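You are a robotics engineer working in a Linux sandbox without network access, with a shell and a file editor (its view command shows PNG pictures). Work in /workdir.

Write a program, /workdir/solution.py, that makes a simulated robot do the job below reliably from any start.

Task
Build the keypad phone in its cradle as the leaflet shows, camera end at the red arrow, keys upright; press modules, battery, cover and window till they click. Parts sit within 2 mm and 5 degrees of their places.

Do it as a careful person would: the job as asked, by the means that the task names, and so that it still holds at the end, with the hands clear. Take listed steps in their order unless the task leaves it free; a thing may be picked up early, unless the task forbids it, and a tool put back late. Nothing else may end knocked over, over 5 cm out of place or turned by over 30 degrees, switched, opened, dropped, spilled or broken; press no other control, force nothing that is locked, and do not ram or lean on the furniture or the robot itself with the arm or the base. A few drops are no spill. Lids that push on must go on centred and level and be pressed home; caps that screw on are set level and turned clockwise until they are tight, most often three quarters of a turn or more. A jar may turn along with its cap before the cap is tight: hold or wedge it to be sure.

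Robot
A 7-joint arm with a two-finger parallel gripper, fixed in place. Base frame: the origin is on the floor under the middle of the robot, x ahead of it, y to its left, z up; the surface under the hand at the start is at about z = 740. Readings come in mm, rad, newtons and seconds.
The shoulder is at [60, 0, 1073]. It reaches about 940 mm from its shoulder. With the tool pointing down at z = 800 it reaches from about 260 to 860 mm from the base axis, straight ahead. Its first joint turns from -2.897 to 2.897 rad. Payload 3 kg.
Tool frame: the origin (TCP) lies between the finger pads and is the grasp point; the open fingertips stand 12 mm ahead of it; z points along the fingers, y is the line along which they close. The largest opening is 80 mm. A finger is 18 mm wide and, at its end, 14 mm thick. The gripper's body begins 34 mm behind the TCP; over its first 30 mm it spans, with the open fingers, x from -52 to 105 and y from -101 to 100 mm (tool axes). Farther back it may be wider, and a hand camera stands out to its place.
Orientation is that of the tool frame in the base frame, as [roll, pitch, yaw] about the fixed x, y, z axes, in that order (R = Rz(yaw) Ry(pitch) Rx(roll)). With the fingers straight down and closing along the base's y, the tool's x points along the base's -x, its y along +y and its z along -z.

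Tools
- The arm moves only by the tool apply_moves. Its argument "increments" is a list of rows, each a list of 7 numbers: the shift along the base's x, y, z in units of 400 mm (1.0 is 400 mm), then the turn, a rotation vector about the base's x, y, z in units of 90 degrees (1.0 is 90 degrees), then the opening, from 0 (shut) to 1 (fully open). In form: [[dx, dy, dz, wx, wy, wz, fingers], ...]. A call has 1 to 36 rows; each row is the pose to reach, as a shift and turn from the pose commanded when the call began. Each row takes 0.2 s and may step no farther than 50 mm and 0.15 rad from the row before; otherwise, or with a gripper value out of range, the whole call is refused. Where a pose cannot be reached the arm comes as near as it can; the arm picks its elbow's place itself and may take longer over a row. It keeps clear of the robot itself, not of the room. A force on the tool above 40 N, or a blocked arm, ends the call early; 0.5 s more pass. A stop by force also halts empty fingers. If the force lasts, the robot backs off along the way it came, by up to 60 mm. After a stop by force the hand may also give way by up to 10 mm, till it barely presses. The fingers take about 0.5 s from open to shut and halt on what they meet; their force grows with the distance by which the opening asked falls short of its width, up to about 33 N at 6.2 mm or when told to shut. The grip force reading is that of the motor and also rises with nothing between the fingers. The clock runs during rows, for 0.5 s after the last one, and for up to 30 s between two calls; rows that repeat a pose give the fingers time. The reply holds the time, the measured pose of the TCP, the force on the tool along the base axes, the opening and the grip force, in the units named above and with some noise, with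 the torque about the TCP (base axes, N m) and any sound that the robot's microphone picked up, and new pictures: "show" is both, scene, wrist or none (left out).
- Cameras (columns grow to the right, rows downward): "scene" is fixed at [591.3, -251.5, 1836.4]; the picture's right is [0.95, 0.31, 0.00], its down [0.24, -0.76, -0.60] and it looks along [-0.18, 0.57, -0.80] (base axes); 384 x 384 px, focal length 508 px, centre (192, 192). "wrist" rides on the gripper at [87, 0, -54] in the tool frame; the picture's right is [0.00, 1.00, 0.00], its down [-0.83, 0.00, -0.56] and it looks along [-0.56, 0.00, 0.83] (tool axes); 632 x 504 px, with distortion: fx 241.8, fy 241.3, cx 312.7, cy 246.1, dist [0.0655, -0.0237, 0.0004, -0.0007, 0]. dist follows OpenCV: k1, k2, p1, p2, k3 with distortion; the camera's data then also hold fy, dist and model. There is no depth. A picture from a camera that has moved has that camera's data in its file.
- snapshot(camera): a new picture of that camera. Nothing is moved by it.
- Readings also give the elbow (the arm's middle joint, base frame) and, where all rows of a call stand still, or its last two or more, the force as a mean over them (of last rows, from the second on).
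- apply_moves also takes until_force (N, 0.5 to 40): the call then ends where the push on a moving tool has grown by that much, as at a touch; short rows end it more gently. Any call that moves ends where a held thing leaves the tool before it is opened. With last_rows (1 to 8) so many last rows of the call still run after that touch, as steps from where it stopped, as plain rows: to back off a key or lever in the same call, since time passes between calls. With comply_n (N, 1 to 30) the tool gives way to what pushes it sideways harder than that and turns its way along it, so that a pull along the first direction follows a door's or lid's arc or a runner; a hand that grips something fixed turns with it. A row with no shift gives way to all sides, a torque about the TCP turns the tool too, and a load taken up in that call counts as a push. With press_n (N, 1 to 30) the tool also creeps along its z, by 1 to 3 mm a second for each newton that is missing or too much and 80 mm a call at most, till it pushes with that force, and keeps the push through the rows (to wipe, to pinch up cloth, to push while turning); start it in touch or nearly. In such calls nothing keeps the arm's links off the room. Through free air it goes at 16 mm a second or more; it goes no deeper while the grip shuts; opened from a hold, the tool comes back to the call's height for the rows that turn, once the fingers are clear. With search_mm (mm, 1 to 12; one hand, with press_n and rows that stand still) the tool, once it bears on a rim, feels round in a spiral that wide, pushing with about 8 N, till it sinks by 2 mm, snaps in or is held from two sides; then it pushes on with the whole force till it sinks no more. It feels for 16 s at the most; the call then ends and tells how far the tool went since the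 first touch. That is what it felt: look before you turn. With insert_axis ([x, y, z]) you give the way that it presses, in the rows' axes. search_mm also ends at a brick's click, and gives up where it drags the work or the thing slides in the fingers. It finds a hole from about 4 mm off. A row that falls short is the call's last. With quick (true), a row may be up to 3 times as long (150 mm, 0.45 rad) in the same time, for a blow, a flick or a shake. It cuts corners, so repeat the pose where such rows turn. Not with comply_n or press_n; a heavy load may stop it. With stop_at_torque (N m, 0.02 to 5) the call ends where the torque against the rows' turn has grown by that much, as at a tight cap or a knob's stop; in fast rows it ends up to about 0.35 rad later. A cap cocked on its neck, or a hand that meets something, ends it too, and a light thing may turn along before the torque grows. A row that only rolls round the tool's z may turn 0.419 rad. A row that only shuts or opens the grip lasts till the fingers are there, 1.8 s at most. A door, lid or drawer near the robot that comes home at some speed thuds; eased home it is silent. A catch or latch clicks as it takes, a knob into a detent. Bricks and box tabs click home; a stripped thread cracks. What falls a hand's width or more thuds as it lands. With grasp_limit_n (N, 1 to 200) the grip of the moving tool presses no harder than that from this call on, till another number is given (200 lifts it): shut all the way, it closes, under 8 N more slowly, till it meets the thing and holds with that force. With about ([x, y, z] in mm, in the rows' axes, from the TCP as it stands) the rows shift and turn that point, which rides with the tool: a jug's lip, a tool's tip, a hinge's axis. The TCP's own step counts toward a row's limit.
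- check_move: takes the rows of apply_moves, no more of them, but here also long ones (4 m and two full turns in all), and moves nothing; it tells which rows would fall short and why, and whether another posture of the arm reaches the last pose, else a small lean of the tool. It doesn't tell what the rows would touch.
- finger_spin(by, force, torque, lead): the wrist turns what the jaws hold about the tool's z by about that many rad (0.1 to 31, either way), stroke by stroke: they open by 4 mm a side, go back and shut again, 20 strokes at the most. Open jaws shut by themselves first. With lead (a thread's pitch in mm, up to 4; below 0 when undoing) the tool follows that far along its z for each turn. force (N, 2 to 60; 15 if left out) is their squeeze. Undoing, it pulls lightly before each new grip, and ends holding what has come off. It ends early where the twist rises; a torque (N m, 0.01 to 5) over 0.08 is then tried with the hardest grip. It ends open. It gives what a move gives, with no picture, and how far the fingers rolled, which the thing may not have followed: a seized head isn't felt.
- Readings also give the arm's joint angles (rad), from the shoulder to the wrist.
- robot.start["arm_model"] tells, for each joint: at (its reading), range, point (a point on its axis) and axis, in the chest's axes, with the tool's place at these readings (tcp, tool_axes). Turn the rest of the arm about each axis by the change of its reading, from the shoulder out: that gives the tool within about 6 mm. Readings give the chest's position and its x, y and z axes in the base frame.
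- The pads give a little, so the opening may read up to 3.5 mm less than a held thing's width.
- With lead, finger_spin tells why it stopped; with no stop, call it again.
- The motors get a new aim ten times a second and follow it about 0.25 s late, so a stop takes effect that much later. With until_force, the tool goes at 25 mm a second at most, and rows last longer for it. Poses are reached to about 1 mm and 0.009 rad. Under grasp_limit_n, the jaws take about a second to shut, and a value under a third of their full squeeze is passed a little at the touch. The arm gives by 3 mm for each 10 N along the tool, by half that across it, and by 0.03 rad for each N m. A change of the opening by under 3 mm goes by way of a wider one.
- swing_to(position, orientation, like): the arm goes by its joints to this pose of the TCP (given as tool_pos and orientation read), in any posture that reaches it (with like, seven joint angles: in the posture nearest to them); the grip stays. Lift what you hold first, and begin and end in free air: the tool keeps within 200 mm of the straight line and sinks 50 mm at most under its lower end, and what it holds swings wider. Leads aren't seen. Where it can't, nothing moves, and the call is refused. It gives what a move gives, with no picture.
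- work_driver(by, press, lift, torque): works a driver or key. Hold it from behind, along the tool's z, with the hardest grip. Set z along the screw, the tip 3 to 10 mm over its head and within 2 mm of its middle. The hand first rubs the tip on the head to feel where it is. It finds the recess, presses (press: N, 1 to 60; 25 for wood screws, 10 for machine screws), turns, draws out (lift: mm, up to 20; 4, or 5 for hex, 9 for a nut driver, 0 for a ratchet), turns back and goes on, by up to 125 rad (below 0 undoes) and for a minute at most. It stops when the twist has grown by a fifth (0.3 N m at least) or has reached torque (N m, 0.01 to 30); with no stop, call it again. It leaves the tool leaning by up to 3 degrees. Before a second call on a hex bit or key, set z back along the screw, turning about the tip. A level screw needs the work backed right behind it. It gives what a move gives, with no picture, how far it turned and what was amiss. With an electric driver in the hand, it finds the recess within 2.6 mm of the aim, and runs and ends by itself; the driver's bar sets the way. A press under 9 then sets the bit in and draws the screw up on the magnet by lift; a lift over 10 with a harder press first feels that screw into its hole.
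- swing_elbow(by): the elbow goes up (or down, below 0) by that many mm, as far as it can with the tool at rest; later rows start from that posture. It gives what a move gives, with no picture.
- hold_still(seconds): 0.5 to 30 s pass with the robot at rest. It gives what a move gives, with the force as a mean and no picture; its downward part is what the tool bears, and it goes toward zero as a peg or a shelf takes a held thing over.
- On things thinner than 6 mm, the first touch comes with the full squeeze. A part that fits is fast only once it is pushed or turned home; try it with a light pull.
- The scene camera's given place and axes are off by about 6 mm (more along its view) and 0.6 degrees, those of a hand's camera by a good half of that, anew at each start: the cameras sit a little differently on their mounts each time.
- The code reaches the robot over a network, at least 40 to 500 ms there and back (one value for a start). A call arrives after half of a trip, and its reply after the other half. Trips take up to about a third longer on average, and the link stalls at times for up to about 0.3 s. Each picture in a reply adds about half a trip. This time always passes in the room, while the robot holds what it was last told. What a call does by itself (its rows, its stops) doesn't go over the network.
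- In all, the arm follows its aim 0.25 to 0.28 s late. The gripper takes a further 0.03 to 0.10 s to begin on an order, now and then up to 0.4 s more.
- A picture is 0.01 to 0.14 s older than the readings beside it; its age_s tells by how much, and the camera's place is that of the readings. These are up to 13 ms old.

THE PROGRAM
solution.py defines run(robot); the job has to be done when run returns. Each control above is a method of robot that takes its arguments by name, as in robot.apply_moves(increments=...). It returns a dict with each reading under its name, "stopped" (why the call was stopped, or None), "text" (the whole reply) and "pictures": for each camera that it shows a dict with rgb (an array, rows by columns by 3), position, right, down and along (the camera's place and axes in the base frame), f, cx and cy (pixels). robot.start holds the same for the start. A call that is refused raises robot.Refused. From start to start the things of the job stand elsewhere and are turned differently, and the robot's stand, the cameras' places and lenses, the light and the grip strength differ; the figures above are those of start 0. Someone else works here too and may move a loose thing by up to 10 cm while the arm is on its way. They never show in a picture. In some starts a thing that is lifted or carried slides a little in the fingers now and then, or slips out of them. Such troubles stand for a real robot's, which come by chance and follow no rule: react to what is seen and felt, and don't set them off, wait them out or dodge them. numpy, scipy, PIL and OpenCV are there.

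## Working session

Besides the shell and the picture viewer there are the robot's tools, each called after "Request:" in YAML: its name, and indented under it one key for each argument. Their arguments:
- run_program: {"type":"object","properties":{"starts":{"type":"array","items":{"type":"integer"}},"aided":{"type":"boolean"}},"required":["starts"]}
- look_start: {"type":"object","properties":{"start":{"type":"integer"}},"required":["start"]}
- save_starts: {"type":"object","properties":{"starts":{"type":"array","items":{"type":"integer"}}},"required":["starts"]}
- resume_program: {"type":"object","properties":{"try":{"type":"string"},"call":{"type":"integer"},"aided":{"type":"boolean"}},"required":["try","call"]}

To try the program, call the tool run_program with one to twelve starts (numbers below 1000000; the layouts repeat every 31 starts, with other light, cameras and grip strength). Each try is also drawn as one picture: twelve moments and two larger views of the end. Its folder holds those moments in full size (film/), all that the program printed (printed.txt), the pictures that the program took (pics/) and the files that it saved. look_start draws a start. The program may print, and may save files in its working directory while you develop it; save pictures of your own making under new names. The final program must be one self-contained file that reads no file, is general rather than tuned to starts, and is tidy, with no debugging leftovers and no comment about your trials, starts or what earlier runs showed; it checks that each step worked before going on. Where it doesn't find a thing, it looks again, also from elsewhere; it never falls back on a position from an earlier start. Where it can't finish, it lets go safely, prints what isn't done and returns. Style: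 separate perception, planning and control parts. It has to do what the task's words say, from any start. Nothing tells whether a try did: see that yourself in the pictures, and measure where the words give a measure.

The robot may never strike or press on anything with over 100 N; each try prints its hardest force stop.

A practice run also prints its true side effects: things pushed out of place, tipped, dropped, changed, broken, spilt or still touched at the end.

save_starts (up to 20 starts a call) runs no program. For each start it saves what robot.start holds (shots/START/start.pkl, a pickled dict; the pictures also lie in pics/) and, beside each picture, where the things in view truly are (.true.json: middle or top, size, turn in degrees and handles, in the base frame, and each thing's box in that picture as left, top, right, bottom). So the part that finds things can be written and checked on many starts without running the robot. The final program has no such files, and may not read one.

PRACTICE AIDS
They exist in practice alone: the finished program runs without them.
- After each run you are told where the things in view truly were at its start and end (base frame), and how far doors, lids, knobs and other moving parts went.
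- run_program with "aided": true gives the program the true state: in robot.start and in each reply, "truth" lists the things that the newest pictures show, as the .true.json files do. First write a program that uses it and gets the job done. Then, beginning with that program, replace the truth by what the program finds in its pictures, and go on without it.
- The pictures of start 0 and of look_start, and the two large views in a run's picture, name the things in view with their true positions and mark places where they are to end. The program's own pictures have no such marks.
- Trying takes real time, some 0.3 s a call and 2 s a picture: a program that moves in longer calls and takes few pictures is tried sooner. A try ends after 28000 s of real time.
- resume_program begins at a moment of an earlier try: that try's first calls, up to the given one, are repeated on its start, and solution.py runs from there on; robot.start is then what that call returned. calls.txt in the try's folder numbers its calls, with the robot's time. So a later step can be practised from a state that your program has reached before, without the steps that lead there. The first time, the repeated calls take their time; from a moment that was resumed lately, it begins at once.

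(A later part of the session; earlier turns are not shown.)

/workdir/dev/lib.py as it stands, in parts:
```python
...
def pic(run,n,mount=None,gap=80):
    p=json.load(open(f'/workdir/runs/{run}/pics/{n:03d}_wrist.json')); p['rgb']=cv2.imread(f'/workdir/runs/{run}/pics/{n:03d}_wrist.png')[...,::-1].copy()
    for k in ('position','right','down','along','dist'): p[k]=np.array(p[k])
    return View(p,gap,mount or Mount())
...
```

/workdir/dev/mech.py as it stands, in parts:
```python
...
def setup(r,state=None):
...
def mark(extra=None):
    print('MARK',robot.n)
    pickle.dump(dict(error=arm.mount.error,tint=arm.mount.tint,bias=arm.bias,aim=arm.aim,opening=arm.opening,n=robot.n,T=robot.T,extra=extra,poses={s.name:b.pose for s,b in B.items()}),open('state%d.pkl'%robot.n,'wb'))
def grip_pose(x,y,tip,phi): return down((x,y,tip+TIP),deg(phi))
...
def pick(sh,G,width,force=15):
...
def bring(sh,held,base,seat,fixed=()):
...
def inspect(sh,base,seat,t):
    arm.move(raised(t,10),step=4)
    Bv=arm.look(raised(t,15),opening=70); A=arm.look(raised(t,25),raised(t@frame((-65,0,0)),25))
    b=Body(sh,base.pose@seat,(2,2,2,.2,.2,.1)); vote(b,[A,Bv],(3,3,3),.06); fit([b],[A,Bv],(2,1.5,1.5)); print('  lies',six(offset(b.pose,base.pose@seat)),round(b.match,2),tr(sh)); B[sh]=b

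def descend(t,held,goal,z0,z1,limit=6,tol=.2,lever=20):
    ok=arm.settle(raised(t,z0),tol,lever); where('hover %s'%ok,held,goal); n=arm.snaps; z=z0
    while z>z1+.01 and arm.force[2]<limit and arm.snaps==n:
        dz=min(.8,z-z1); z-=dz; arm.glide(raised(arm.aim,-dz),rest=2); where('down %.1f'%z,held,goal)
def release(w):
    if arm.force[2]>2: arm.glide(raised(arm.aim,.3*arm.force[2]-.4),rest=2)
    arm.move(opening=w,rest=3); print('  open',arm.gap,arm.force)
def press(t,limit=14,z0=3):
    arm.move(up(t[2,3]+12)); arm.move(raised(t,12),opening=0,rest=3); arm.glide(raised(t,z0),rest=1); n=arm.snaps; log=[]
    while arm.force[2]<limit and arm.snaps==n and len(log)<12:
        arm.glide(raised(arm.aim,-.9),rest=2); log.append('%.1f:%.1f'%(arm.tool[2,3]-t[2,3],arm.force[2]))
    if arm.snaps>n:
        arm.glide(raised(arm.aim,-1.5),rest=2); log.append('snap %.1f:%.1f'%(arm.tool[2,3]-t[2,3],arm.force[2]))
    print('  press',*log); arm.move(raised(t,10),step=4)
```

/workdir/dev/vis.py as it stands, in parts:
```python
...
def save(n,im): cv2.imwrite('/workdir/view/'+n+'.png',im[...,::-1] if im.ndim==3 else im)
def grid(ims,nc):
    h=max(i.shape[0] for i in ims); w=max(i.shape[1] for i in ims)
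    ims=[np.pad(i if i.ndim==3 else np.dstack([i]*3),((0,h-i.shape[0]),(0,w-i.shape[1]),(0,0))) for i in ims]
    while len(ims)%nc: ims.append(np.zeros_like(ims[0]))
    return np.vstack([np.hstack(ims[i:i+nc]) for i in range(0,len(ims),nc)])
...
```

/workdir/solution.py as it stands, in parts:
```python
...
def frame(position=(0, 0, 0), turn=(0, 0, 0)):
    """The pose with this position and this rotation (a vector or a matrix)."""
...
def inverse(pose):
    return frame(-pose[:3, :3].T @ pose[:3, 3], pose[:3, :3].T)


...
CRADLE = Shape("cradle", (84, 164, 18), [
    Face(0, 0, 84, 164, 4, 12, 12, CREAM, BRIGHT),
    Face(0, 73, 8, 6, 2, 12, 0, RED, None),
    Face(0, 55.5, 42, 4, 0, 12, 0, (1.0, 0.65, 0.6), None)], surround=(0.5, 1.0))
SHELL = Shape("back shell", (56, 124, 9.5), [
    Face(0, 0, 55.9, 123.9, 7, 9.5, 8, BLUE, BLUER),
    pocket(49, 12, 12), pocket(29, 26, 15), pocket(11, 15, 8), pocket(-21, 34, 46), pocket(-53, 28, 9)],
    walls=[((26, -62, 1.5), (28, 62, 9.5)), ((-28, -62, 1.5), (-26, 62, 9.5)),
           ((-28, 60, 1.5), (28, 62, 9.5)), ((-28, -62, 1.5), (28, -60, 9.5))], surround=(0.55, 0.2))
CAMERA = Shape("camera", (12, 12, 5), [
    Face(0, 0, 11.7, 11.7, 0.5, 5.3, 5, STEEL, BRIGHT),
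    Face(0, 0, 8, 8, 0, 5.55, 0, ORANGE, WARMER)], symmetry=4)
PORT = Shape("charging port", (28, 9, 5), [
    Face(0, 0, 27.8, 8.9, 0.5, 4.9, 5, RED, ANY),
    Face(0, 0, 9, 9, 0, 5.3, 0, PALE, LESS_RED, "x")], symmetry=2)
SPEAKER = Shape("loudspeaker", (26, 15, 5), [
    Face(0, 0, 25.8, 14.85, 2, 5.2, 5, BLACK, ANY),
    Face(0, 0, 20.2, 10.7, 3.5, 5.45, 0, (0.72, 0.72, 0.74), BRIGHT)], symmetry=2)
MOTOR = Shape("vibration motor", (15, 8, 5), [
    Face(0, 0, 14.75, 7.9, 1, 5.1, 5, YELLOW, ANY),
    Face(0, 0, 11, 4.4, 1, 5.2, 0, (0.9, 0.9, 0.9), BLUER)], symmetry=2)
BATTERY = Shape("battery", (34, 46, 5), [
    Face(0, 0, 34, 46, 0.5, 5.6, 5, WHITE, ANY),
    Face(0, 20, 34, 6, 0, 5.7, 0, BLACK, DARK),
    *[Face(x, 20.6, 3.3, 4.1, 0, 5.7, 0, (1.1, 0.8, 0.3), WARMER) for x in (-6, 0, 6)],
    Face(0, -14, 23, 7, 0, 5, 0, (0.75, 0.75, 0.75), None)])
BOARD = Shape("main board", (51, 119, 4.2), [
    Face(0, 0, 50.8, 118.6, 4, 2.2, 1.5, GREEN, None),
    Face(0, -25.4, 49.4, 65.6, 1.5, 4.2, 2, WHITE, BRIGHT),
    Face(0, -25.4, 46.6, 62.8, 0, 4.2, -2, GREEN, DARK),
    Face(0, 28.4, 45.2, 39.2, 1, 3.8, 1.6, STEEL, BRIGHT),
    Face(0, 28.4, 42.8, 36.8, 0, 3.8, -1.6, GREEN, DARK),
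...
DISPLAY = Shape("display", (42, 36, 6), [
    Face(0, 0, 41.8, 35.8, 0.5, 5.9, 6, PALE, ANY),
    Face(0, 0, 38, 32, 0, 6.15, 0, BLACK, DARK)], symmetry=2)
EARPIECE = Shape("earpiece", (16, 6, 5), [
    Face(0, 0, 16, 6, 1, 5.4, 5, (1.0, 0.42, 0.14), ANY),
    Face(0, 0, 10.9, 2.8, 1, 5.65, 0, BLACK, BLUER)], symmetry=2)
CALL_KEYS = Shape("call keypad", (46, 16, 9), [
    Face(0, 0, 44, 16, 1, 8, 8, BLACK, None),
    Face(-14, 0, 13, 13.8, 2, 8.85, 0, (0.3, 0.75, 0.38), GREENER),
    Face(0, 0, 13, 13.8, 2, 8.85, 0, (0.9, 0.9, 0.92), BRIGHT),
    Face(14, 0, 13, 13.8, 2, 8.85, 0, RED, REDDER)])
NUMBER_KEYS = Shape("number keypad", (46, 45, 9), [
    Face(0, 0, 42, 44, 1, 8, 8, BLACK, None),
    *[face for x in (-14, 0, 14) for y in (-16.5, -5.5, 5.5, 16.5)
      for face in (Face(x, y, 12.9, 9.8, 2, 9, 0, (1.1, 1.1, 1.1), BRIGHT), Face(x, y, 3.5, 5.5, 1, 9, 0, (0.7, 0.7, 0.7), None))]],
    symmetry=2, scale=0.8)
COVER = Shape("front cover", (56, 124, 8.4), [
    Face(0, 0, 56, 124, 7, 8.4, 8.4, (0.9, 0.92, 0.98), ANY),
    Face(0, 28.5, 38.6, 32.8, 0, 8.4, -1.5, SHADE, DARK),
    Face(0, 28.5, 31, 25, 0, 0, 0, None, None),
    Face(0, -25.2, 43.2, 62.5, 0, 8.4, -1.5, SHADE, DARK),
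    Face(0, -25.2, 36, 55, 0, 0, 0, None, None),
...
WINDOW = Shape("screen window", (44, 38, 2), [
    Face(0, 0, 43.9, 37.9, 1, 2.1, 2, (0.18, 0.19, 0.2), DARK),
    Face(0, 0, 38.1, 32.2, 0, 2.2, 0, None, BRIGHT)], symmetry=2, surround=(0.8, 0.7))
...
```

Request:
resume_program:
  try: "014_start10"
  call: 88
  aided: true

```text
start 10: the program ran to its end; ended at 357 s after 118 calls; force stops 2, the hardest at 40 N; side effects: none; picture: runs/015_start10/film.png
truly, at the start (base frame, mm): back shell middle [360.0, 578.0, 751.0], turned -46.0 degrees; main board middle [283.0, 657.0, 756.0], turned -46.0 degrees; number keypad middle [401.0, 321.0, 758.0], turned -54.0 degrees; call keypad middle [456.0, 244.0, 758.0], turned -54.0 degrees; charging port middle [171.0, 499.0, 756.0], turned -46.0 degrees; flat battery middle [245.0, 466.0, 757.0], turned -46.0 degrees; vibration motor middle [122.0, 550.0, 756.0], turned -46.0 degrees; loudspeaker middle [214.0, 541.0, 756.0], turned -46.0 degrees; square camera middle [165.0, 591.0, 756.0], turned -46.0 degrees; display middle [512.0, 303.0, 757.0], turned -54.0 degrees; earpiece middle [550.0, 250.0, 757.0], turned -54.0 degrees; front cover middle [488.0, 395.0, 750.0], turned 112.0 degrees; screen window middle [605.0, 345.0, 755.0], turned -54.0 degrees; parts board middle [259.0, 574.0, 747.0], turned -46.0 degrees; parts board middle [517.0, 322.0, 747.0], turned -54.0 degrees; leaflet middle [640.0, 613.0, 873.0], turned -47.0 degrees
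truly, at the end (base frame, mm): back shell middle [417.0, 488.0, 758.0], turned -45.0 degrees; main board middle [283.0, 657.0, 756.0], turned -46.0 degrees; number keypad middle [401.0, 321.0, 758.0], turned -54.0 degrees; call keypad middle [456.0, 244.0, 758.0], turned -54.0 degrees; charging port middle [380.0, 450.0, 756.0], turned -45.0 degrees; flat battery middle [402.0, 473.0, 757.0], turned -44.0 degrees; vibration motor middle [122.0, 550.0, 756.0], turned -46.0 degrees; loudspeaker middle [214.0, 541.0, 756.0], turned -46.0 degrees; square camera middle [452.0, 522.0, 757.0], turned -45.0 degrees; display middle [512.0, 303.0, 757.0], turned -54.0 degrees; earpiece middle [550.0, 250.0, 757.0], turned -54.0 degrees; front cover middle [488.0, 395.0, 750.0], turned 112.0 degrees; screen window middle [605.0, 345.0, 755.0], turned -54.0 degrees; parts board middle [517.0, 322.0, 747.0], turned -54.0 degrees; parts board middle [259.0, 574.0, 747.0], turned -46.0 degrees; leaflet middle [640.0, 613.0, 873.0], turned -47.0 degrees
  press 3.1:0.2 2.1:0.2 1.0:0.0 0.2:-0.2 -0.8:0.0 -1.8:0.1 -2.7:0.0 -3.4:0.8 -3.5:2.5 -3.5:4.9 -3.5:6.0 -3.6:8.8
  press 2.4:-0.1 1.4:-0.2 0.1:-0.1 -0.3:1.1 -0.3:2.7 -0.4:4.6 -0.4:6.6 -0.4:7.0 -0.5:9.0 -0.6:10.9 -0.6:12.6 -0.7:15.1
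  press 2.8:0.0 1.6:0.1 0.8:-0.1 -0.3:-0.1 -1.3:-0.0 -2.1:-0.1 -3.0:-0.0 -3.2:1.8 -3.3:5.0 -3.3:4.9 -3.3:6.8 -3.3:9.3
pick charging port [171.53 498.88 754.  ] 0.93
  at 0 [-0.31 0.10 -0.05 | 6.6 1.9 -1.9] [-0.03 -0.09 -0.1 ]
  shut 27.1 17.4 [-0.04  0.13  0.04] [-0.31 0.10 -0.05 | 6.6 1.9 -1.9]
  held [0.02 0.26 0.02 | 0.1 -1.2 8.0] 1.0 27.1
  held [-0.04 0.58 0.04 | 0.2 2.0 -1.4] 0.72 27.1
  base [417.54 487.58 751.83] 0.92
  hover True [-0.04 -0.18 5.47 | 1.6 -0.2 0.9] [ 0.5 -0.7 -1.1] 27.1 149
  down 4.7 [-0.04 -0.32 5.38 | 1.6 -0.2 0.9] [-0.09 -0.21 -0.06] 27.1 150
  down 3.9 [-0.04 -0.46 4.58 | 1.6 -0.2 0.9] [0.12 0.17 0.2 ] 27.1 151
  down 3.1 [-0.07 -0.32 3.58 | 1.6 1.8 -0.1] [ 0.34 -0.19  0.18] 27.1 152
  down 3.0 [-0.00 -0.39 3.58 | 1.6 1.8 -0.1] [-0.2   0.09  0.12] 27.1 153
  open 30.4 [-0.18  0.09  0.36]
  lies [0.98 -0.47 2.63 | -102.6 2.2 -4.4] 0.85 ([380.0, 450.0, 758.0], -45.0, 0, [755.0, 760.0])
MARK 157
   #164 None heard: snap
  press 1.8:-0.2 1.0:0.6 1.0:0.6 -0.2:1.4 snap -0.3:4.4
  lies [0.66 0.18 1.17 | 34.7 -15.3 -2.0] 0.94 ([380.0, 450.0, 756.0], -45.0, 0, [754.0, 759.0])
MARK 169
pick battery [245.23 465.67 753.88] 0.85
  at 3 [0.62 -0.31 0.09 | 4.5 0.3 0.6] [ 0.3  0.2 -0.3]
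  shut 44.9 16.9 [-0.09 -0.22  0.06] [0.62 -0.31 0.09 | 4.5 0.3 0.6]
  held [0.25 -0.35 0.09 | -2.6 5.5 -0.6] 0.97 44.9
  held [-0.15 -0.01 0.10 | -1.7 -2.1 -1.2] 0.91 44.9
  base [417.92 487.03 752.1 ] 0.82
  hover True [-0.26 -0.02 3.71 | -0.2 1.4 -0.8] [ 0.1 -0.2 -0.1] 44.9 186
  down 3.2 [-0.33 0.18 2.71 | -0.2 1.4 -0.8] [ 0.31  0.54 -0.92] 44.9 187
  down 2.4 [-0.40 0.11 2.81 | -0.2 1.4 -0.8] [ 0.21 -0.47  0.11] 44.9 188
  down 1.6 [-0.40 0.11 1.81 | -0.2 1.4 -0.8] [ 0.19 -0.07 -0.65] 44.9 189
  down 0.8 [-0.47 0.18 1.31 | -0.2 1.4 -0.8] [-0.03  0.    1.19] 44.9 190
  down 0.0 [-0.26 0.08 1.11 | -2.2 1.4 -0.8] [ 0.   -0.11  2.44] 44.9 191
  open 48.1 [0.87 1.82 2.22]
  lies [-0.28 0.05 1.44 | -2.0 -2.8 5.1] 0.8 ([402.0, 473.0, 758.0], -44.0, 0, [755.0, 761.0])
MARK 196
   #201 None heard: snap
  press 2.0:0.1 1.1:0.1 snap 0.4:1.0
  lies [-0.28 -0.36 0.11 | -6.5 -10.2 3.8] 0.8 ([402.0, 473.0, 757.0], -44.0, 0, [754.0, 759.0])
MARK 206
```

```bash
cd /workdir && ls runs/015_start10 runs/015_start10/pics | grep -v json | tr '\n' ' '; sed -n '36,46p;60,66p;80,92p' runs/015_start10/calls.txt | tr '\n' ';'; echo; sed -n '36,46p;60,66p;80,92p' runs/014_start10/calls.txt | tr '\n' ';'
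```

```text
runs/015_start10: calls.txt film film.png pics printed.txt solution.py state157.pkl state169.pkl state196.pkl state206.pkl  runs/015_start10/pics: 114_wrist.png 169_wrist.png 170_wrist.png 173_wrist.png 174_wrist.png 176_wrist.png 190_wrist.png 191_wrist.png 203_wrist.png 204_wrist.png 205_wrist.png 206_wrist.png 213_wrist.png 214_wrist.png 215_wrist.png 232_wrist.png 233_wrist.png 243_wrist.png 244_wrist.png 36 75.4 s apply_moves;37 76.9 s apply_moves;38 78.4 s apply_moves;39 83.9 s apply_moves;40 85.2 s apply_moves;41 87.2 s apply_moves;42 88.5 s apply_moves;43 90.1 s apply_moves;44 91.5 s apply_moves;45 95.4 s apply_moves;46 97.0 s apply_moves;60 120.1 s apply_moves;61 121.7 s apply_moves;62 123.2 s apply_moves;63 124.8 s apply_moves;64 135.2 s apply_moves;65 136.6 s apply_moves;66 137.4 s apply_moves;80 164.5 s apply_moves;81 166.1 s apply_moves;82 167.5 s apply_moves;83 180.3 s apply_moves;84 181.5 s apply_moves;85 183.2 s apply_moves;86 184.6 s apply_moves;87 185.8 s apply_moves;88 187.4 s apply_moves;89 188.5 s apply_moves;90 190.0 s apply_moves;91 191.5 s apply_moves;92 192.8 s apply_moves;
36 77.3 s apply_moves;37 78.9 s apply_moves;38 80.4 s apply_moves;39 97.3 s apply_moves;40 98.7 s apply_moves;41 100.2 s apply_moves;42 101.5 s apply_moves;43 102.6 s apply_moves;44 104.2 s apply_moves;45 108.1 s apply_moves;46 109.7 s apply_moves;60 131.6 s apply_moves;61 133.3 s apply_moves;62 134.8 s apply_moves;63 136.3 s apply_moves;64 138.3 s apply_moves;65 139.6 s apply_moves;66 141.3 s apply_moves;80 169.0 s apply_moves;81 170.6 s apply_moves;82 172.1 s apply_moves;83 180.5 s apply_moves;84 181.8 s apply_moves;85 183.6 s apply_moves;86 185.0 s apply_moves;87 186.2 s apply_moves;88 187.8 s apply_moves;
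```

View /workdir/runs/015_start10/film.png

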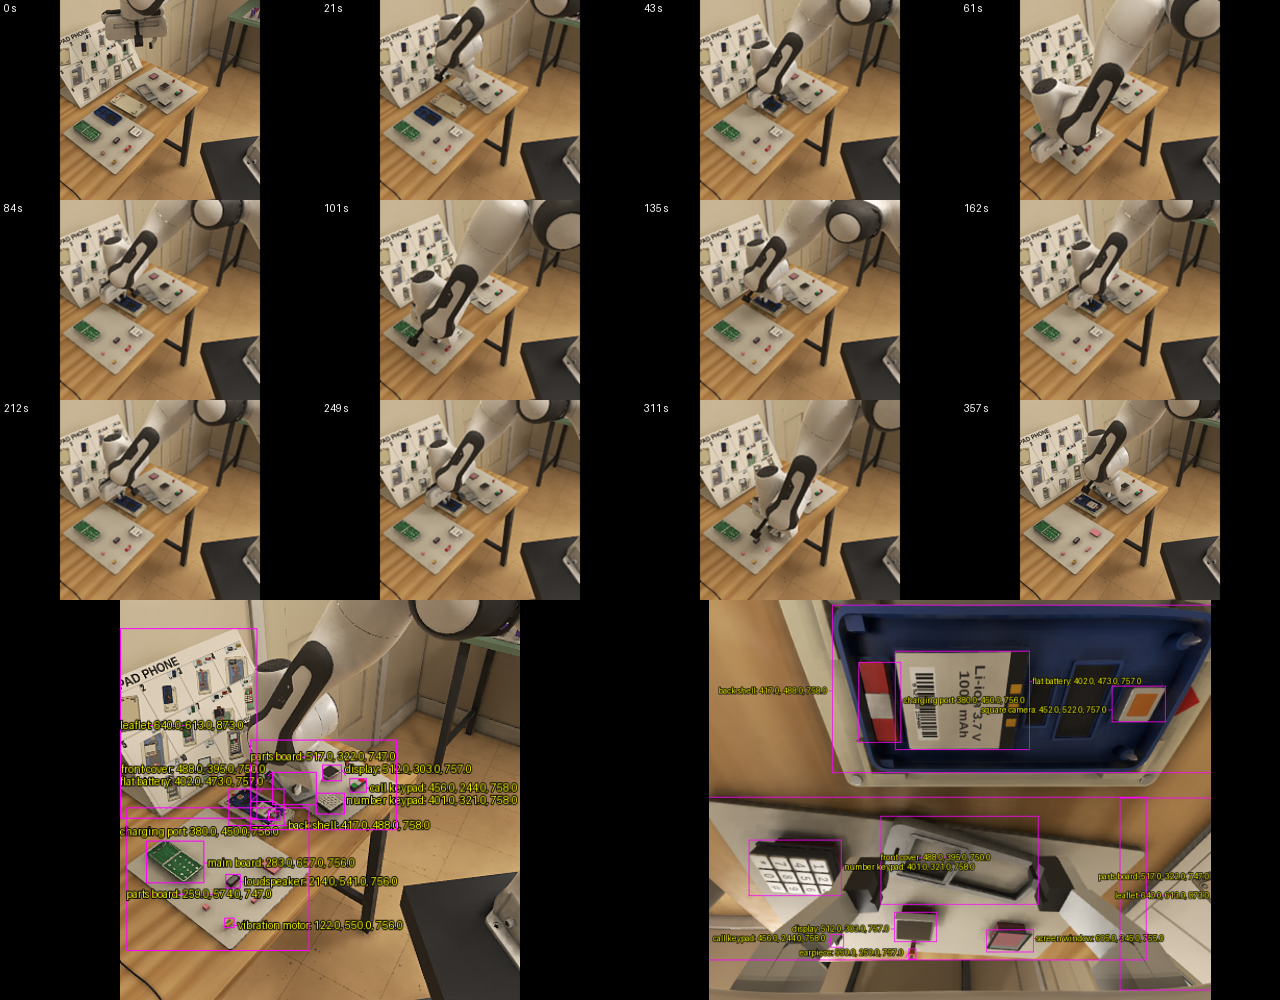

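```bash
cd /workdir && cat > dev/e6.py <<'E'
def run(r):
    setup(r); placed=[]
    def do(sh,base,seat,G,w,force,z0,z1,limit,P=(),tol=.2,plimit=14):
        seat=frame(seat); base=B[base]
        held=bring(sh,pick(sh,G,w,force),base,seat,placed); goal=base.pose@seat; t=goal@inverse(held); n=arm.snaps
        descend(t,held,goal,z0,z1,limit,tol,max(sh.size)/2); release(w+2); inspect(sh,base,seat,t)
        for p in P:
            if arm.snaps==n or sh is COVER: press(B[sh].pose@p,plimit)
        if P: inspect(sh,base,seat,t)
        placed.append(sh); mark()
    do(SHELL,CRADLE,(0,0,12),grip_pose(0,0,4.5,270),56,25,4,-1.5,2,tol=.5); placed.clear()
    do(CAMERA,SHELL,(0,49,2.2),grip_pose(0,-8,3,270),12,25,3.5,-1,3.5,[grip_pose(0,-8,5,270)])
    do(PORT,SHELL,(0,-53,2.2),grip_pose(0,0,3.6,270),28,20,5,2.5,2,[grip_pose(0,3.5,5,270)])
    do(SPEAKER,SHELL,(0,29,2.2),grip_pose(0,0,3.6,180),15,20,3.5,-1,3.5,[grip_pose(0,0,5,270)])
    do(MOTOR,SHELL,(0,11,2.2),grip_pose(0,0,3,270),15,20,3.5,-1,3.5,[grip_pose(0,0,5,270)])
    do(BATTERY,SHELL,(0,-21,2.2),grip_pose(0,0,3.8,180),46,20,3.5,0,2,[grip_pose(0,0,5,180)])
    do(BOARD,SHELL,(0,0,7.3),grip_pose(0,-5,2.6,270),49.4,20,7,-2,3); placed.clear()
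    do(EARPIECE,BOARD,(0,53.5,2.2),grip_pose(0,0,3,180),6,20,3.5,-1.5,3.5,[grip_pose(0,0,5,180)])
    do(DISPLAY,BOARD,(0,28.5,2.2),grip_pose(0,0,3,270),42,20,3.5,-1.5,3.5,[grip_pose(0,0,6,270)])
    do(CALL_KEYS,BOARD,(0,-2,2.2),grip_pose(0,0,4,270),42,20,3.5,-1.5,3)
    do(NUMBER_KEYS,BOARD,(0,-33.5,2.2),grip_pose(0,0,4,270),42,20,3.5,-1.5,3)
    do(COVER,BOARD,(0,0,1.5),grip_pose(0,0,4,270),56,20,9,-2,5,[grip_pose(0,9,8.4,270)],plimit=25); placed.clear()
    do(WINDOW,COVER,(0,28.5,8.4),grip_pose(0,0,.8,270),44,15,3.5,0,2,[grip_pose(0,0,2,270)])
E
cat src/*.py dev/debug.py dev/mech.py dev/e6.py > solution.py; python -c "import solution"
```

```text
(no output)
```

Request:
run_program:
  starts: [10]
  aided: true

```text
start 10: the program ran to its end; ended at 625 s after 366 calls; force stops 0; side effects: none; picture: runs/016_start10/film.png
truly, at the start (base frame, mm): back shell middle [360.0, 578.0, 751.0], turned -46.0 degrees; main board middle [283.0, 657.0, 756.0], turned -46.0 degrees; number keypad middle [401.0, 321.0, 758.0], turned -54.0 degrees; call keypad middle [456.0, 244.0, 758.0], turned -54.0 degrees; charging port middle [171.0, 499.0, 756.0], turned -46.0 degrees; flat battery middle [245.0, 466.0, 757.0], turned -46.0 degrees; vibration motor middle [122.0, 550.0, 756.0], turned -46.0 degrees; loudspeaker middle [214.0, 541.0, 756.0], turned -46.0 degrees; square camera middle [165.0, 591.0, 756.0], turned -46.0 degrees; display middle [512.0, 303.0, 757.0], turned -54.0 degrees; earpiece middle [550.0, 250.0, 757.0], turned -54.0 degrees; front cover middle [488.0, 395.0, 750.0], turned 112.0 degrees; screen window middle [605.0, 345.0, 755.0], turned -54.0 degrees; parts board middle [259.0, 574.0, 747.0], turned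 -46.0 degrees; parts board middle [517.0, 322.0, 747.0], turned -54.0 degrees; leaflet middle [640.0, 613.0, 873.0], turned -47.0 degrees
truly, at the end (base frame, mm): back shell middle [417.0, 488.0, 758.0], turned -45.0 degrees; main board middle [417.0, 487.0, 761.0], turned -45.0 degrees; number keypad middle [391.0, 461.0, 767.0], turned -44.0 degrees; call keypad middle [411.0, 481.0, 769.0], turned -45.0 degrees; display middle [437.0, 507.0, 764.0], turned -45.0 degrees; earpiece middle [455.0, 525.0, 764.0], turned -45.0 degrees; front cover middle [479.0, 480.0, 763.0], turned 48.0 degrees; screen window middle [512.0, 576.0, 741.0], turned -52.0 degrees; leaflet middle [640.0, 613.0, 873.0], turned -47.0 degrees; parts board middle [259.0, 574.0, 747.0], turned -46.0 degrees; parts board middle [517.0, 322.0, 747.0], turned -54.0 degrees
5 -0.29] 41.2 271
  down -1.5 [0.03 -0.03 -1.84 | -3.5 6.0 -3.8] [-0.03  0.01 -0.01] 41.2 272
  open 44.2 [0.25 0.13 0.14]
  lies [-0.09 -2.60 -0.41 | 2.5 3.2 -11.0] 0.84 ([413.0, 485.0, 766.0], -46.0, 0, [761.0, 770.0])
MARK 276
pick number keypad [401.19 320.16 754.16] 0.94
  at 2 [-0.08 0.29 0.03 | 2.4 6.4 -1.2] [0.6 0.1 0.5]
  shut 41.3 16.9 [0.3  0.14 0.03] [0.24 0.02 0.03 | -2.8 1.4 -3.2]
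  held [-0.07 0.25 0.03 | 8.2 4.2 8.4] 0.8 41.3
  held [0.02 -0.16 0.03 | -4.9 -0.9 -1.7] 0.88 41.3
  base [417.38 487.85 760.03] 0.65
  hover False [0.16 -1.96 1.65 | -13.8 0.5 1.0] [-3.3 -3.   6.1] 40.8 296
  open 44.1 [-0.11 -0.32  0.59]
  lies [0.02 -2.02 0.09 | -41.8 -1.3 -5.3] 0.95 ([392.0, 463.0, 767.0], -45.0, 3, [761.0, 772.0])
MARK 301
pick front cover [488.33 394.62 745.48] 0.84
  at 1 [-0.36 -0.07 -0.02 | -0.1 -3.0 -5.1] [-0.6  0.2  0. ]
  shut 55.7 17.5 [0.14 0.07 0.24] [-0.21 0.09 -0.22 | 0.1 -4.0 1.9]
  held [-0.10 0.16 0.11 | 1.6 0.5 6.0] 0.9 55.7
   #308 stopped in row 16: the held thing left the tool; the commanded pose is now the measured one stopped in row 16: the held thing left the tool; the commanded pose is now the measured one
  held [0.62 0.14 -0.15 | 1.2 0.7 -11.0] 0.49 0.0
  base [417.38 487.85 760.03] 0.0
  hover False [0.25 0.86 11.42 | 2.2 1.1 -1.7] [ 1.8 -1.4 15.4] 0.0 320
  open 58.0 [0.08 0.2  0.18]
  lies [2.87 1.17 -2.28 | 13.1 2.7 3.3] 0.5 ([477.0, 472.0, 763.0], 25.0, 13, [745.0, 782.0])
  press 8.0:10.8 8.1:10.8 8.0:12.2 7.9:14.2 7.7:15.9 7.4:18.3 7.4:18.1 7.3:20.1 7.1:21.3 7.1:23.8 7.0:25.6
  lies [2.35 -0.75 -2.00 | -8.0 5.8 4.4] 0.58 ([470.0, 479.0, 764.0], 26.0, 14, [745.0, 784.0])
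MARK 343
pick screen window [605.65 345.1  754.21] 0.99
  at 0 [-0.33 0.08 0.25 | -2.3 0.6 3.1] [-0.06  0.1  -0.07]
  shut 43.2 11.5 [ 0.09 -0.03  0.1 ] [-0.41 0.02 0.15 | -2.3 0.6 3.1]
  held [-0.05 -0.24 0.23 | 0.4 -1.6 -3.7] 1.0 43.2
   #349 stopped in row 12: the held thing left the tool; the commanded pose is now the measured one stopped in row 12: the held thing left the tool; the commanded pose is now the measured one
  held [0.17 -0.55 0.07 | 12.6 9.0 -28.0] 0.35 0.0
  base [418.65 485.57 760.39] 0.5
  hover True [-0.17 0.25 7.30 | 4.1 8.0 -4.4] [-1.3  2.   6.6] 0.0 351
  open 46.0 [ 0.06 -0.14  0.13]
  lies [-0.55 2.30 -3.25 | 30.6 8.7 20.7] 0.35 ([512.0, 576.0, 741.0], -52.0, 180, [740.0, 742.0])
  press 8.2:10.7 8.1:12.4 8.1:14.1
  lies [1.67 -2.73 -2.86 | -0.5 -0.9 3.5] 0.4 ([512.0, 576.0, 741.0], -52.0, 180, [740.0, 742.0])
MARK 366
```

```bash
cd /workdir; grep -v '^  down' runs/016_start10/printed.txt | cut -c1-170 | head -92
```

```text
[-0.21 1.88 6.93 | 1.6 0.6 6.4]
back shell 0.81 745.3; main board 0.92 754.2; number keypad 0.98 754.1; call keypad 0.97 754.0; charging port 0.86 753.9; battery 0.97 754.4; vibration motor 0.00 754.0; 
pick back shell [360.05 577.27 745.1 ] 0.91
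  at 2 [-0.12 -0.13 0.12 | 1.4 -1.6 1.9] [-0.3  0.5 -0.2]
  shut 54.8 22.4 [-0.04  0.11 -0.02] [0.02 0.01 0.22 | 1.4 -2.6 -0.1]
  held [0.07 -0.30 0.33 | -3.0 4.9 -5.1] 0.81 54.8
  held [-0.10 0.24 -0.17 | 6.2 -0.3 -2.5] 0.89 54.8
  base [417.84 487.38 739.99] 0.83
  hover True [-0.06 -0.27 3.67 | 1.7 1.9 -2.1] [-0.4 -1.3 -0.3] 54.8 17
  open 58.0 [ 0.02 -0.1   0.26]
  lies [-0.10 -0.18 -0.11 | 3.7 -5.6 -2.5] 0.96 ([417.0, 488.0, 758.0], -45.0, 0, [752.0, 765.0])
MARK 29
pick camera [166.13 590.95 753.95] 0.8
  at 1 [-0.11 -0.39 0.01 | 0.1 -1.0 -0.3] [-0.4  0.   0. ]
  shut 11.1 22.0 [ 0.06 -0.03 -0.1 ] [-0.25 -0.24 -0.19 | 0.1 -1.0 -0.3]
  held [0.29 0.42 0.01 | -1.8 0.8 -1.5] 0.72 11.1
  held [-0.00 -0.01 -0.00 | -1.4 -0.2 2.1] 0.79 11.1
  base [417.72 487.5  751.66] 0.92
  hover True [-0.07 -0.07 3.93 | 7.5 -1.9 -0.3] [-1.1  0.5 -0.3] 11.1 41
   #46 None heard: snap
  open 14.0 [0.29 0.34 0.21]
  lies [-0.02 -0.16 0.73 | 4.6 13.9 -2.8] 0.87 ([452.0, 523.0, 757.0], -45.0, 0, [754.0, 759.0])
  lies [0.21 0.23 -0.05 | 28.1 8.0 1.2] 0.93 ([452.0, 523.0, 757.0], -45.0, 0, [754.0, 759.0])
MARK 53
pick charging port [171.46 499.05 754.28] 0.87
  at 2 [0.46 0.43 -0.25 | 0.2 -3.3 -1.3] [ 0.2 -1.2 -0.5]
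  shut 27.0 17.1 [-0.17  0.06 -0.01] [0.39 0.50 -0.35 | 0.2 -3.3 -1.3]
  held [-0.49 0.22 0.02 | 0.0 -0.6 3.4] 0.91 27.0
  held [-0.08 0.51 0.03 | 0.3 3.1 -3.5] 0.67 27.0
  base [417.88 487.54 751.64] 0.89
  hover True [-0.04 0.11 4.77 | 0.6 2.4 3.1] [-0.3 -1.1  0.5] 27.0 63
  open 29.8 [ 0.2  -0.48  2.9 ]
  lies [0.21 -0.56 2.47 | -18.1 8.9 5.9] 0.86 ([380.0, 451.0, 758.0], -45.0, 0, [755.0, 760.0])
   #81 None heard: snap
  press 2.1:-0.4 1.3:0.2 0.1:0.1 0.1:0.3 -0.6:-0.2 -1.5:0.4 -2.6:0.4 snap -2.8:3.7
  lies [-0.12 0.07 1.18 | 33.4 14.7 8.1] 0.99 ([380.0, 451.0, 756.0], -45.0, 0, [754.0, 759.0])
MARK 86
pick loudspeaker [214.63 540.7  754.22] 0.95
  at 1 [0.13 0.19 -0.23 | -1.6 -7.3 -1.3] [-0.1 -0.3  0.2]
  shut 14.2 16.8 [-0.03  0.04 -0.01] [0.06 0.12 -0.13 | -1.6 -7.3 -1.3]
  held [0.12 0.09 -0.05 | -3.5 -1.0 0.6] 0.97 14.2
  held [0.12 0.03 -0.03 | 4.3 -5.6 -5.8] 0.97 14.2
  base [417.5  487.79 751.95] 0.86
  hover True [0.12 0.07 3.10 | 1.4 1.8 -0.3] [ 0.1 -0.1  0.9] 14.2 100
  open 16.8 [-0.68 -0.19  2.62]
  lies [0.84 -0.90 1.42 | -3.1 -3.8 -2.2] 0.85 ([437.0, 508.0, 758.0], -45.0, 0, [755.0, 760.0])
   #118 None heard: snap
  press 2.2:-0.2 1.2:0.0 0.4:0.1 -0.6:0.6 -1.3:0.5 snap -1.4:1.9
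  lies [0.96 -0.40 0.20 | -8.7 2.4 -9.5] 0.86 ([438.0, 508.0, 757.0], -45.0, 0, [754.0, 759.0])
MARK 123
pick vibration motor [122.67 549.09 754.47] 1.0
  at 0 [0.04 -0.37 -0.12 | -6.1 1.6 -0.3] [-0.38 -0.22 -0.2 ]
  shut 13.9 17.8 [ 0.03  0.13 -0.01] [0.26 -0.02 -0.23 | 1.1 -4.4 -2.3]
  held [0.02 -0.22 -0.01 | -5.3 1.5 -5.9] 0.86 13.9
  held [0.03 0.13 -0.00 | -1.3 -0.3 2.9] 0.89 13.9
  base [417.65 486.95 751.97] 0.85
  hover True [-0.09 0.06 3.51 | 2.7 0.6 -0.8] [-0.3 -0.2 -0.6] 13.9 134
   #139 None heard: snap
  open 17.0 [0.16 0.02 0.12]
  lies [-0.72 0.79 -0.30 | -10.9 10.7 10.5] 0.91 ([425.0, 496.0, 756.0], -45.0, 0, [754.0, 759.0])
  lies [-0.67 0.52 0.17 | -37.4 8.8 11.3] 0.95 ([425.0, 496.0, 756.0], -45.0, 0, [754.0, 759.0])
MARK 146
pick battery [245.55 465.9  754.3 ] 0.94
  at 0 [-0.21 -0.05 0.24 | -2.9 -0.5 -5.5] [-0.31 -0.22 -0.09]
  shut 45.0 17.2 [-0.14 -0.03  0.01] [0.00 0.02 0.34 | 6.1 0.5 -5.5]
  held [-0.11 -0.00 -0.06 | 4.0 -5.3 4.1] 0.94 45.0
  held [0.01 -0.01 -0.03 | 0.9 -3.1 1.8] 0.94 45.0
  base [417.77 487.83 752.08] 0.76
  hover True [-0.01 -0.02 3.48 | -0.3 -0.6 -0.1] [ 0.3 -1.   0. ] 45.0 158
  open 48.3 [0.8  0.67 2.5 ]
  lies [0.20 -0.32 1.09 | -0.5 -7.8 -0.7] 0.75 ([402.0, 473.0, 758.0], -45.0, 0, [755.0, 761.0])
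   #174 None heard: snap
  press 1.4:-0.2 0.7:-0.3 -0.3:0.1 snap -1.1:1.5
  lies [0.13 -0.88 -0.08 | -3.0 -8.4 -1.3] 0.74 ([402.0, 473.0, 757.0], -45.0, 0, [754.0, 759.0])
MARK 179
pick main board [283.7  656.32 753.83] 0.88
  at 1 [0.42 0.45 -0.06 | -5.4 -0.6 -2.9] [ 0.4 -0.5  0.5]
  shut 48.8 16.6 [-0.07 -0.15 -0.17] [0.20 0.10 -0.16 | -2.4 -4.6 -1.9]
  held [-0.13 -0.16 0.22 | 1.0 -1.7 2.5] 0.8 48.8
  held [-0.00 -0.03 0.04 | -0.0 -0.1 0.0] 0.78 48.8
  base [417.07 487.02 751.97] 0.89
  hover True [0.05 -0.04 7.06 | 4.5 -0.5 -4.1] [-0.2 -0.8 -0.5] 48.8 189
  open 55.1 [0.23 0.06 0.57]
  lies [-0.46 0.83 0.39 | -5.4 5.8 1.1] 0.88 ([417.0, 488.0, 761.0], -45.0, 0, [760.0, 763.0])
MARK 206
pick earpiece [550.96 249.9  754.48] 1.0
  at 1 [0.27 -0.32 0.09 | 0.1 1.8 0.5] [-0.5 -0.4 -0.1]
  shut 5.0 19.0 [0.13 0.   0.07] [0.18 -0.38 0.09 | 0.1 1.8 0.5]
  held [0.26 -0.22 0.01 | 0.7 0.7 -2.2] 0.75 5.0
  held [0.05 -0.03 -0.00 | 0.1 1.8 -2.3] 0.79 5.0
  base [417.25 487.67 759.61] 0.76
  hover True [-0.02 0.08 4.17 | -5.4 -2.3 -3.4] [ 0.1 -0.1  0. ] 5.0 215
```

```bash
cd /workdir && sed -n '/^pick main board/,/^MARK 276/p' runs/016_start10/printed.txt | cut -c1-130;  grep -A12 'hover True \[0.12 0.07' runs/016_start10/printed.txt | cut -c1-100 | head -9; ls runs/016_start10/pics | grep png | tail -32 | tr '\n' ' '
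```

```text
pick main board [283.7  656.32 753.83] 0.88
  at 1 [0.42 0.45 -0.06 | -5.4 -0.6 -2.9] [ 0.4 -0.5  0.5]
  shut 48.8 16.6 [-0.07 -0.15 -0.17] [0.20 0.10 -0.16 | -2.4 -4.6 -1.9]
  held [-0.13 -0.16 0.22 | 1.0 -1.7 2.5] 0.8 48.8
  held [-0.00 -0.03 0.04 | -0.0 -0.1 0.0] 0.78 48.8
  base [417.07 487.02 751.97] 0.89
  hover True [0.05 -0.04 7.06 | 4.5 -0.5 -4.1] [-0.2 -0.8 -0.5] 48.8 189
  down 6.2 [0.12 0.03 7.16 | 4.5 -0.5 -4.1] [-0.05  0.03 -0.21] 48.8 190
  down 5.4 [0.05 -0.19 5.97 | 4.5 -0.5 -4.1] [ 0.1  -0.11 -0.31] 48.8 191
  down 4.6 [-0.03 -0.26 4.57 | 4.5 -0.5 -4.1] [ 0.29  0.   -0.08] 48.8 192
  down 3.8 [-0.03 -0.26 4.57 | 4.5 -0.5 -4.1] [ 0.13 -0.05 -0.23] 48.8 193
  down 3.0 [0.10 -0.13 3.56 | 4.5 -0.5 -4.1] [-0.05 -0.15  0.02] 48.8 194
  down 2.2 [-0.18 -0.13 2.57 | 4.5 -0.5 -4.1] [ 0.21  0.25 -0.11] 48.8 195
  down 1.4 [-0.19 0.01 1.47 | 4.5 -0.5 -4.1] [ 0.28  0.2  -0.24] 48.8 196
  down 0.6 [-0.19 0.01 1.47 | 4.5 -0.5 -4.1] [ 0.15  0.41 -0.47] 48.8 197
  down -0.2 [-0.34 0.00 0.47 | 4.5 -0.5 -4.1] [ 0.13 -0.34  0.19] 48.8 198
  down -1.0 [-0.34 0.00 -0.03 | 4.5 -0.5 -4.1] [0.29 0.16 0.89] 48.8 199
  down -1.8 [-0.27 -0.07 -0.13 | 4.5 -0.5 -4.1] [-0.27 -0.3   2.31] 48.8 200
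  down -2.0 [-0.34 0.00 -0.13 | 4.5 -0.5 -4.1] [ 0.2  -0.13  2.67] 48.8 201
  open 55.1 [0.23 0.06 0.57]
  lies [-0.46 0.83 0.39 | -5.4 5.8 1.1] 0.88 ([417.0, 488.0, 761.0], -45.0, 0, [760.0, 763.0])
MARK 206
pick earpiece [550.96 249.9  754.48] 1.0
  at 1 [0.27 -0.32 0.09 | 0.1 1.8 0.5] [-0.5 -0.4 -0.1]
  shut 5.0 19.0 [0.13 0.   0.07] [0.18 -0.38 0.09 | 0.1 1.8 0.5]
  held [0.26 -0.22 0.01 | 0.7 0.7 -2.2] 0.75 5.0
  held [0.05 -0.03 -0.00 | 0.1 1.8 -2.3] 0.79 5.0
  base [417.25 487.67 759.61] 0.76
  hover True [-0.02 0.08 4.17 | -5.4 -2.3 -3.4] [ 0.1 -0.1  0. ] 5.0 215
  down 2.7 [-0.23 0.29 3.27 | -5.4 -2.3 -3.4] [-0.2   0.14 -0.25] 5.0 216
  down 1.9 [-0.30 0.07 2.07 | -5.4 -2.3 -3.4] [-0.01  0.07  0.1 ] 5.0 217
  down 1.1 [-0.30 0.07 2.07 | -5.4 -2.3 -3.4] [ 0.15 -0.07 -0.09] 5.0 218
  down 0.3 [-0.37 0.14 1.17 | -5.4 -2.3 -3.4] [-0.42  0.04  0.37] 5.0 219
   #220 None heard: snap
  down -0.5 [-0.02 0.07 -0.03 | -5.4 -2.3 -3.4] [ 0.42  0.02 -0.19] 5.0 220
  open 9.7 [ 0.1   0.03 -0.15]
  lies [-0.30 0.05 0.29 | 13.6 12.6 -3.2] 1.0 ([454.0, 526.0, 764.0], -45.0, 0, [761.0, 767.0])
  lies [-0.37 -0.02 0.36 | 5.0 15.1 -1.3] 1.0 ([454.0, 526.0, 764.0], -45.0, 0, [761.0, 767.0])
MARK 227
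pick display [512.83 302.48 754.3 ] 0.93
  at 0 [-1.66 0.37 0.08 | 0.4 4.5 3.5] [-0.23  0.14 -0.05]
  shut 41.0 17.2 [-0.03  0.05 -0.27] [-1.66 0.37 0.08 | 0.4 4.5 3.5]
  held [-0.36 0.36 -0.06 | 2.5 -6.9 -1.3] 0.94 41.0
  held [0.00 0.08 -0.05 | 1.4 2.9 1.3] 1.0 41.0
  base [416.96 487.85 759.57] 0.76
  hover True [-0.23 0.05 3.52 | -1.0 -1.1 -0.6] [-0.4  0.  -0.7] 41.0 241
  down 2.7 [-0.02 -0.02 3.22 | -1.0 -1.1 -0.6] [-0.09 -0.06 -0.58] 41.0 242
  down 1.9 [-0.02 -0.16 2.22 | -1.0 -1.1 -0.6] [-0.07  0.2  -0.2 ] 41.0 243
  down 1.1 [-0.01 -0.16 1.22 | -1.0 -1.1 -0.6] [-0.04  0.08 -0.19] 41.0 244
  down 0.3 [-0.01 -0.16 0.72 | -1.0 -1.1 -0.6] [-0.14  0.02  0.77] 41.0 245
   #246 None heard: snap
  down -0.5 [-0.08 0.05 -0.28 | -1.0 -1.1 -0.6] [0.24 0.01 0.51] 41.0 246
  open 43.6 [0.13 0.03 0.17]
  lies [0.16 -0.08 -0.21 | 1.4 0.1 1.0] 0.83 ([437.0, 508.0, 764.0], -45.0, 0, [761.0, 767.0])
  lies [0.30 -0.27 0.01 | -2.0 -3.3 1.0] 0.81 ([437.0, 508.0, 764.0], -45.0, 0, [761.0, 767.0])
MARK 253
pick call keypad [457.13 243.67 753.75] 0.89
  at 2 [0.19 -0.13 -0.10 | -3.0 3.4 5.2] [-0.2  0.4  0.9]
  shut 41.2 17.0 [-0.14 -0.01 -0.09] [0.13 -0.05 -0.29 | 1.9 -1.6 2.2]
  held [0.06 2.25 0.18 | 28.9 -0.2 8.8] 0.7 41.2
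  held [0.13 0.24 0.12 | 22.1 -5.3 -3.1] 0.81 41.2
  base [417.21 487.76 759.81] 0.77
  hover True [-0.26 -0.02 3.26 | -3.5 6.0 -3.8] [ 0.5  0.  -0.3] 41.2 265
  down 2.7 [-0.12 -0.02 2.56 | -3.5 6.0 -3.8] [-0.02  0.12  0.03] 41.2 266
  down 1.9 [-0.12 -0.02 2.66 | -3.5 6.0 -3.8] [-0.13  0.26 -0.22] 41.2 267
  down 1.1 [-0.11 -0.16 1.16 | -3.5 6.0 -3.8] [-0.18 -0.11 -0.02] 41.2 268
  down 0.3 [-0.18 -0.38 0.16 | -3.5 6.0 -3.8] [-0.1   0.21  0.13] 41.2 269
  down -0.5 [-0.25 -0.02 -0.54 | -3.5 6.0 -3.8] [-0.05  0.13 -0.43] 41.2 270
  down -1.3 [0.03 -0.03 -1.84 | -3.5 6.0 -3.8] [-0.16 -0.15 -0.29] 41.2 271
  down -1.5 [0.03 -0.03 -1.84 | -3.5 6.0 -3.8] [-0.03  0.01 -0.01] 41.2 272
  open 44.2 [0.25 0.13 0.14]
  lies [-0.09 -2.60 -0.41 | 2.5 3.2 -11.0] 0.84 ([413.0, 485.0, 766.0], -46.0, 0, [761.0, 770.0])
MARK 276
  hover True [0.12 0.07 3.10 | 1.4 1.8 -0.3] [ 0.1 -0.1  0.9] 14.2 100
  down 2.7 [0.26 -0.10 2.89 | -0.6 1.8 -0.3] [0.48 0.04 0.04] 14.2 101
  down 1.9 [0.11 -0.24 2.10 | -0.6 1.8 -0.3] [ 0.07 -0.19 -0.34] 14.2 102
  down 1.1 [0.18 -0.17 1.20 | -0.6 1.8 -0.3] [0.2  0.26 0.47] 14.2 103
  down 0.3 [0.17 -0.14 1.00 | 1.4 1.8 -0.3] [-0.55 -0.4   1.92] 14.2 104
  down -0.5 [0.17 -0.14 0.80 | 1.4 1.8 -0.3] [-0.95 -1.47  4.52] 14.2 105
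  open 16.8 [-0.68 -0.19  2.62]
  lies [0.84 -0.90 1.42 | -3.1 -3.8 -2.2] 0.85 ([437.0, 508.0, 758.0], -45.0, 0, [755.0, 760.0])
   #118 None heard: snap
297_wrist.png 298_wrist.png 303_wrist.png 304_wrist.png 305_wrist.png 319_wrist.png 320_wrist.png 321_wrist.png 322_wrist.png 328_wrist.png 329_wrist.png 330_wrist.png 346_wrist.png 347_wrist.png 348_wrist.png 349_wrist.png 353_wrist.png 354_wrist.png 355_wrist.png 371_wrist.png 372_wrist.png 390_wrist.png 391_wrist.png 392_wrist.png 393_wrist.png 396_wrist.png 397_wrist.png 398_wrist.png 404_wrist.png 405_wrist.png 414_wrist.png 415_wrist.png 
```

View /workdir/runs/016_start10/film.png

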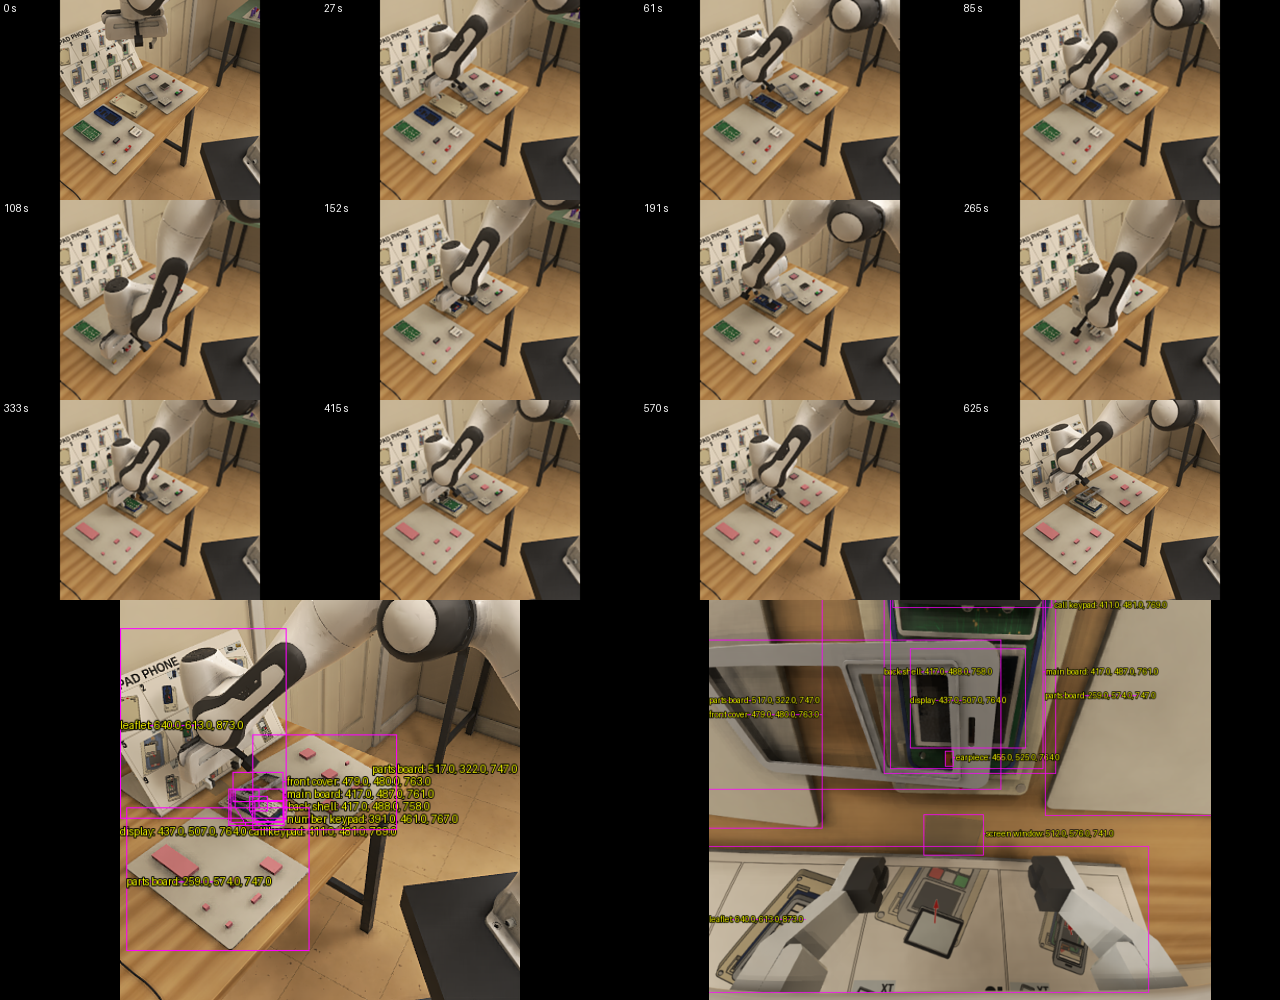

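```bash
cd /workdir/dev && python -c "
from lib import *
run='016_start10'
def crop(n,a=(190,440,150,480),z=1.5): return cv2.resize(pic(run,n).rgb[a[0]:a[1],a[2]:a[3]],None,fx=z,fy=z,interpolation=cv2.INTER_CUBIC)
save('a',grid([crop(n) for n in (298,303,305,349,353,354,393,396,397)],3))
"
```

```text
(no output)
```

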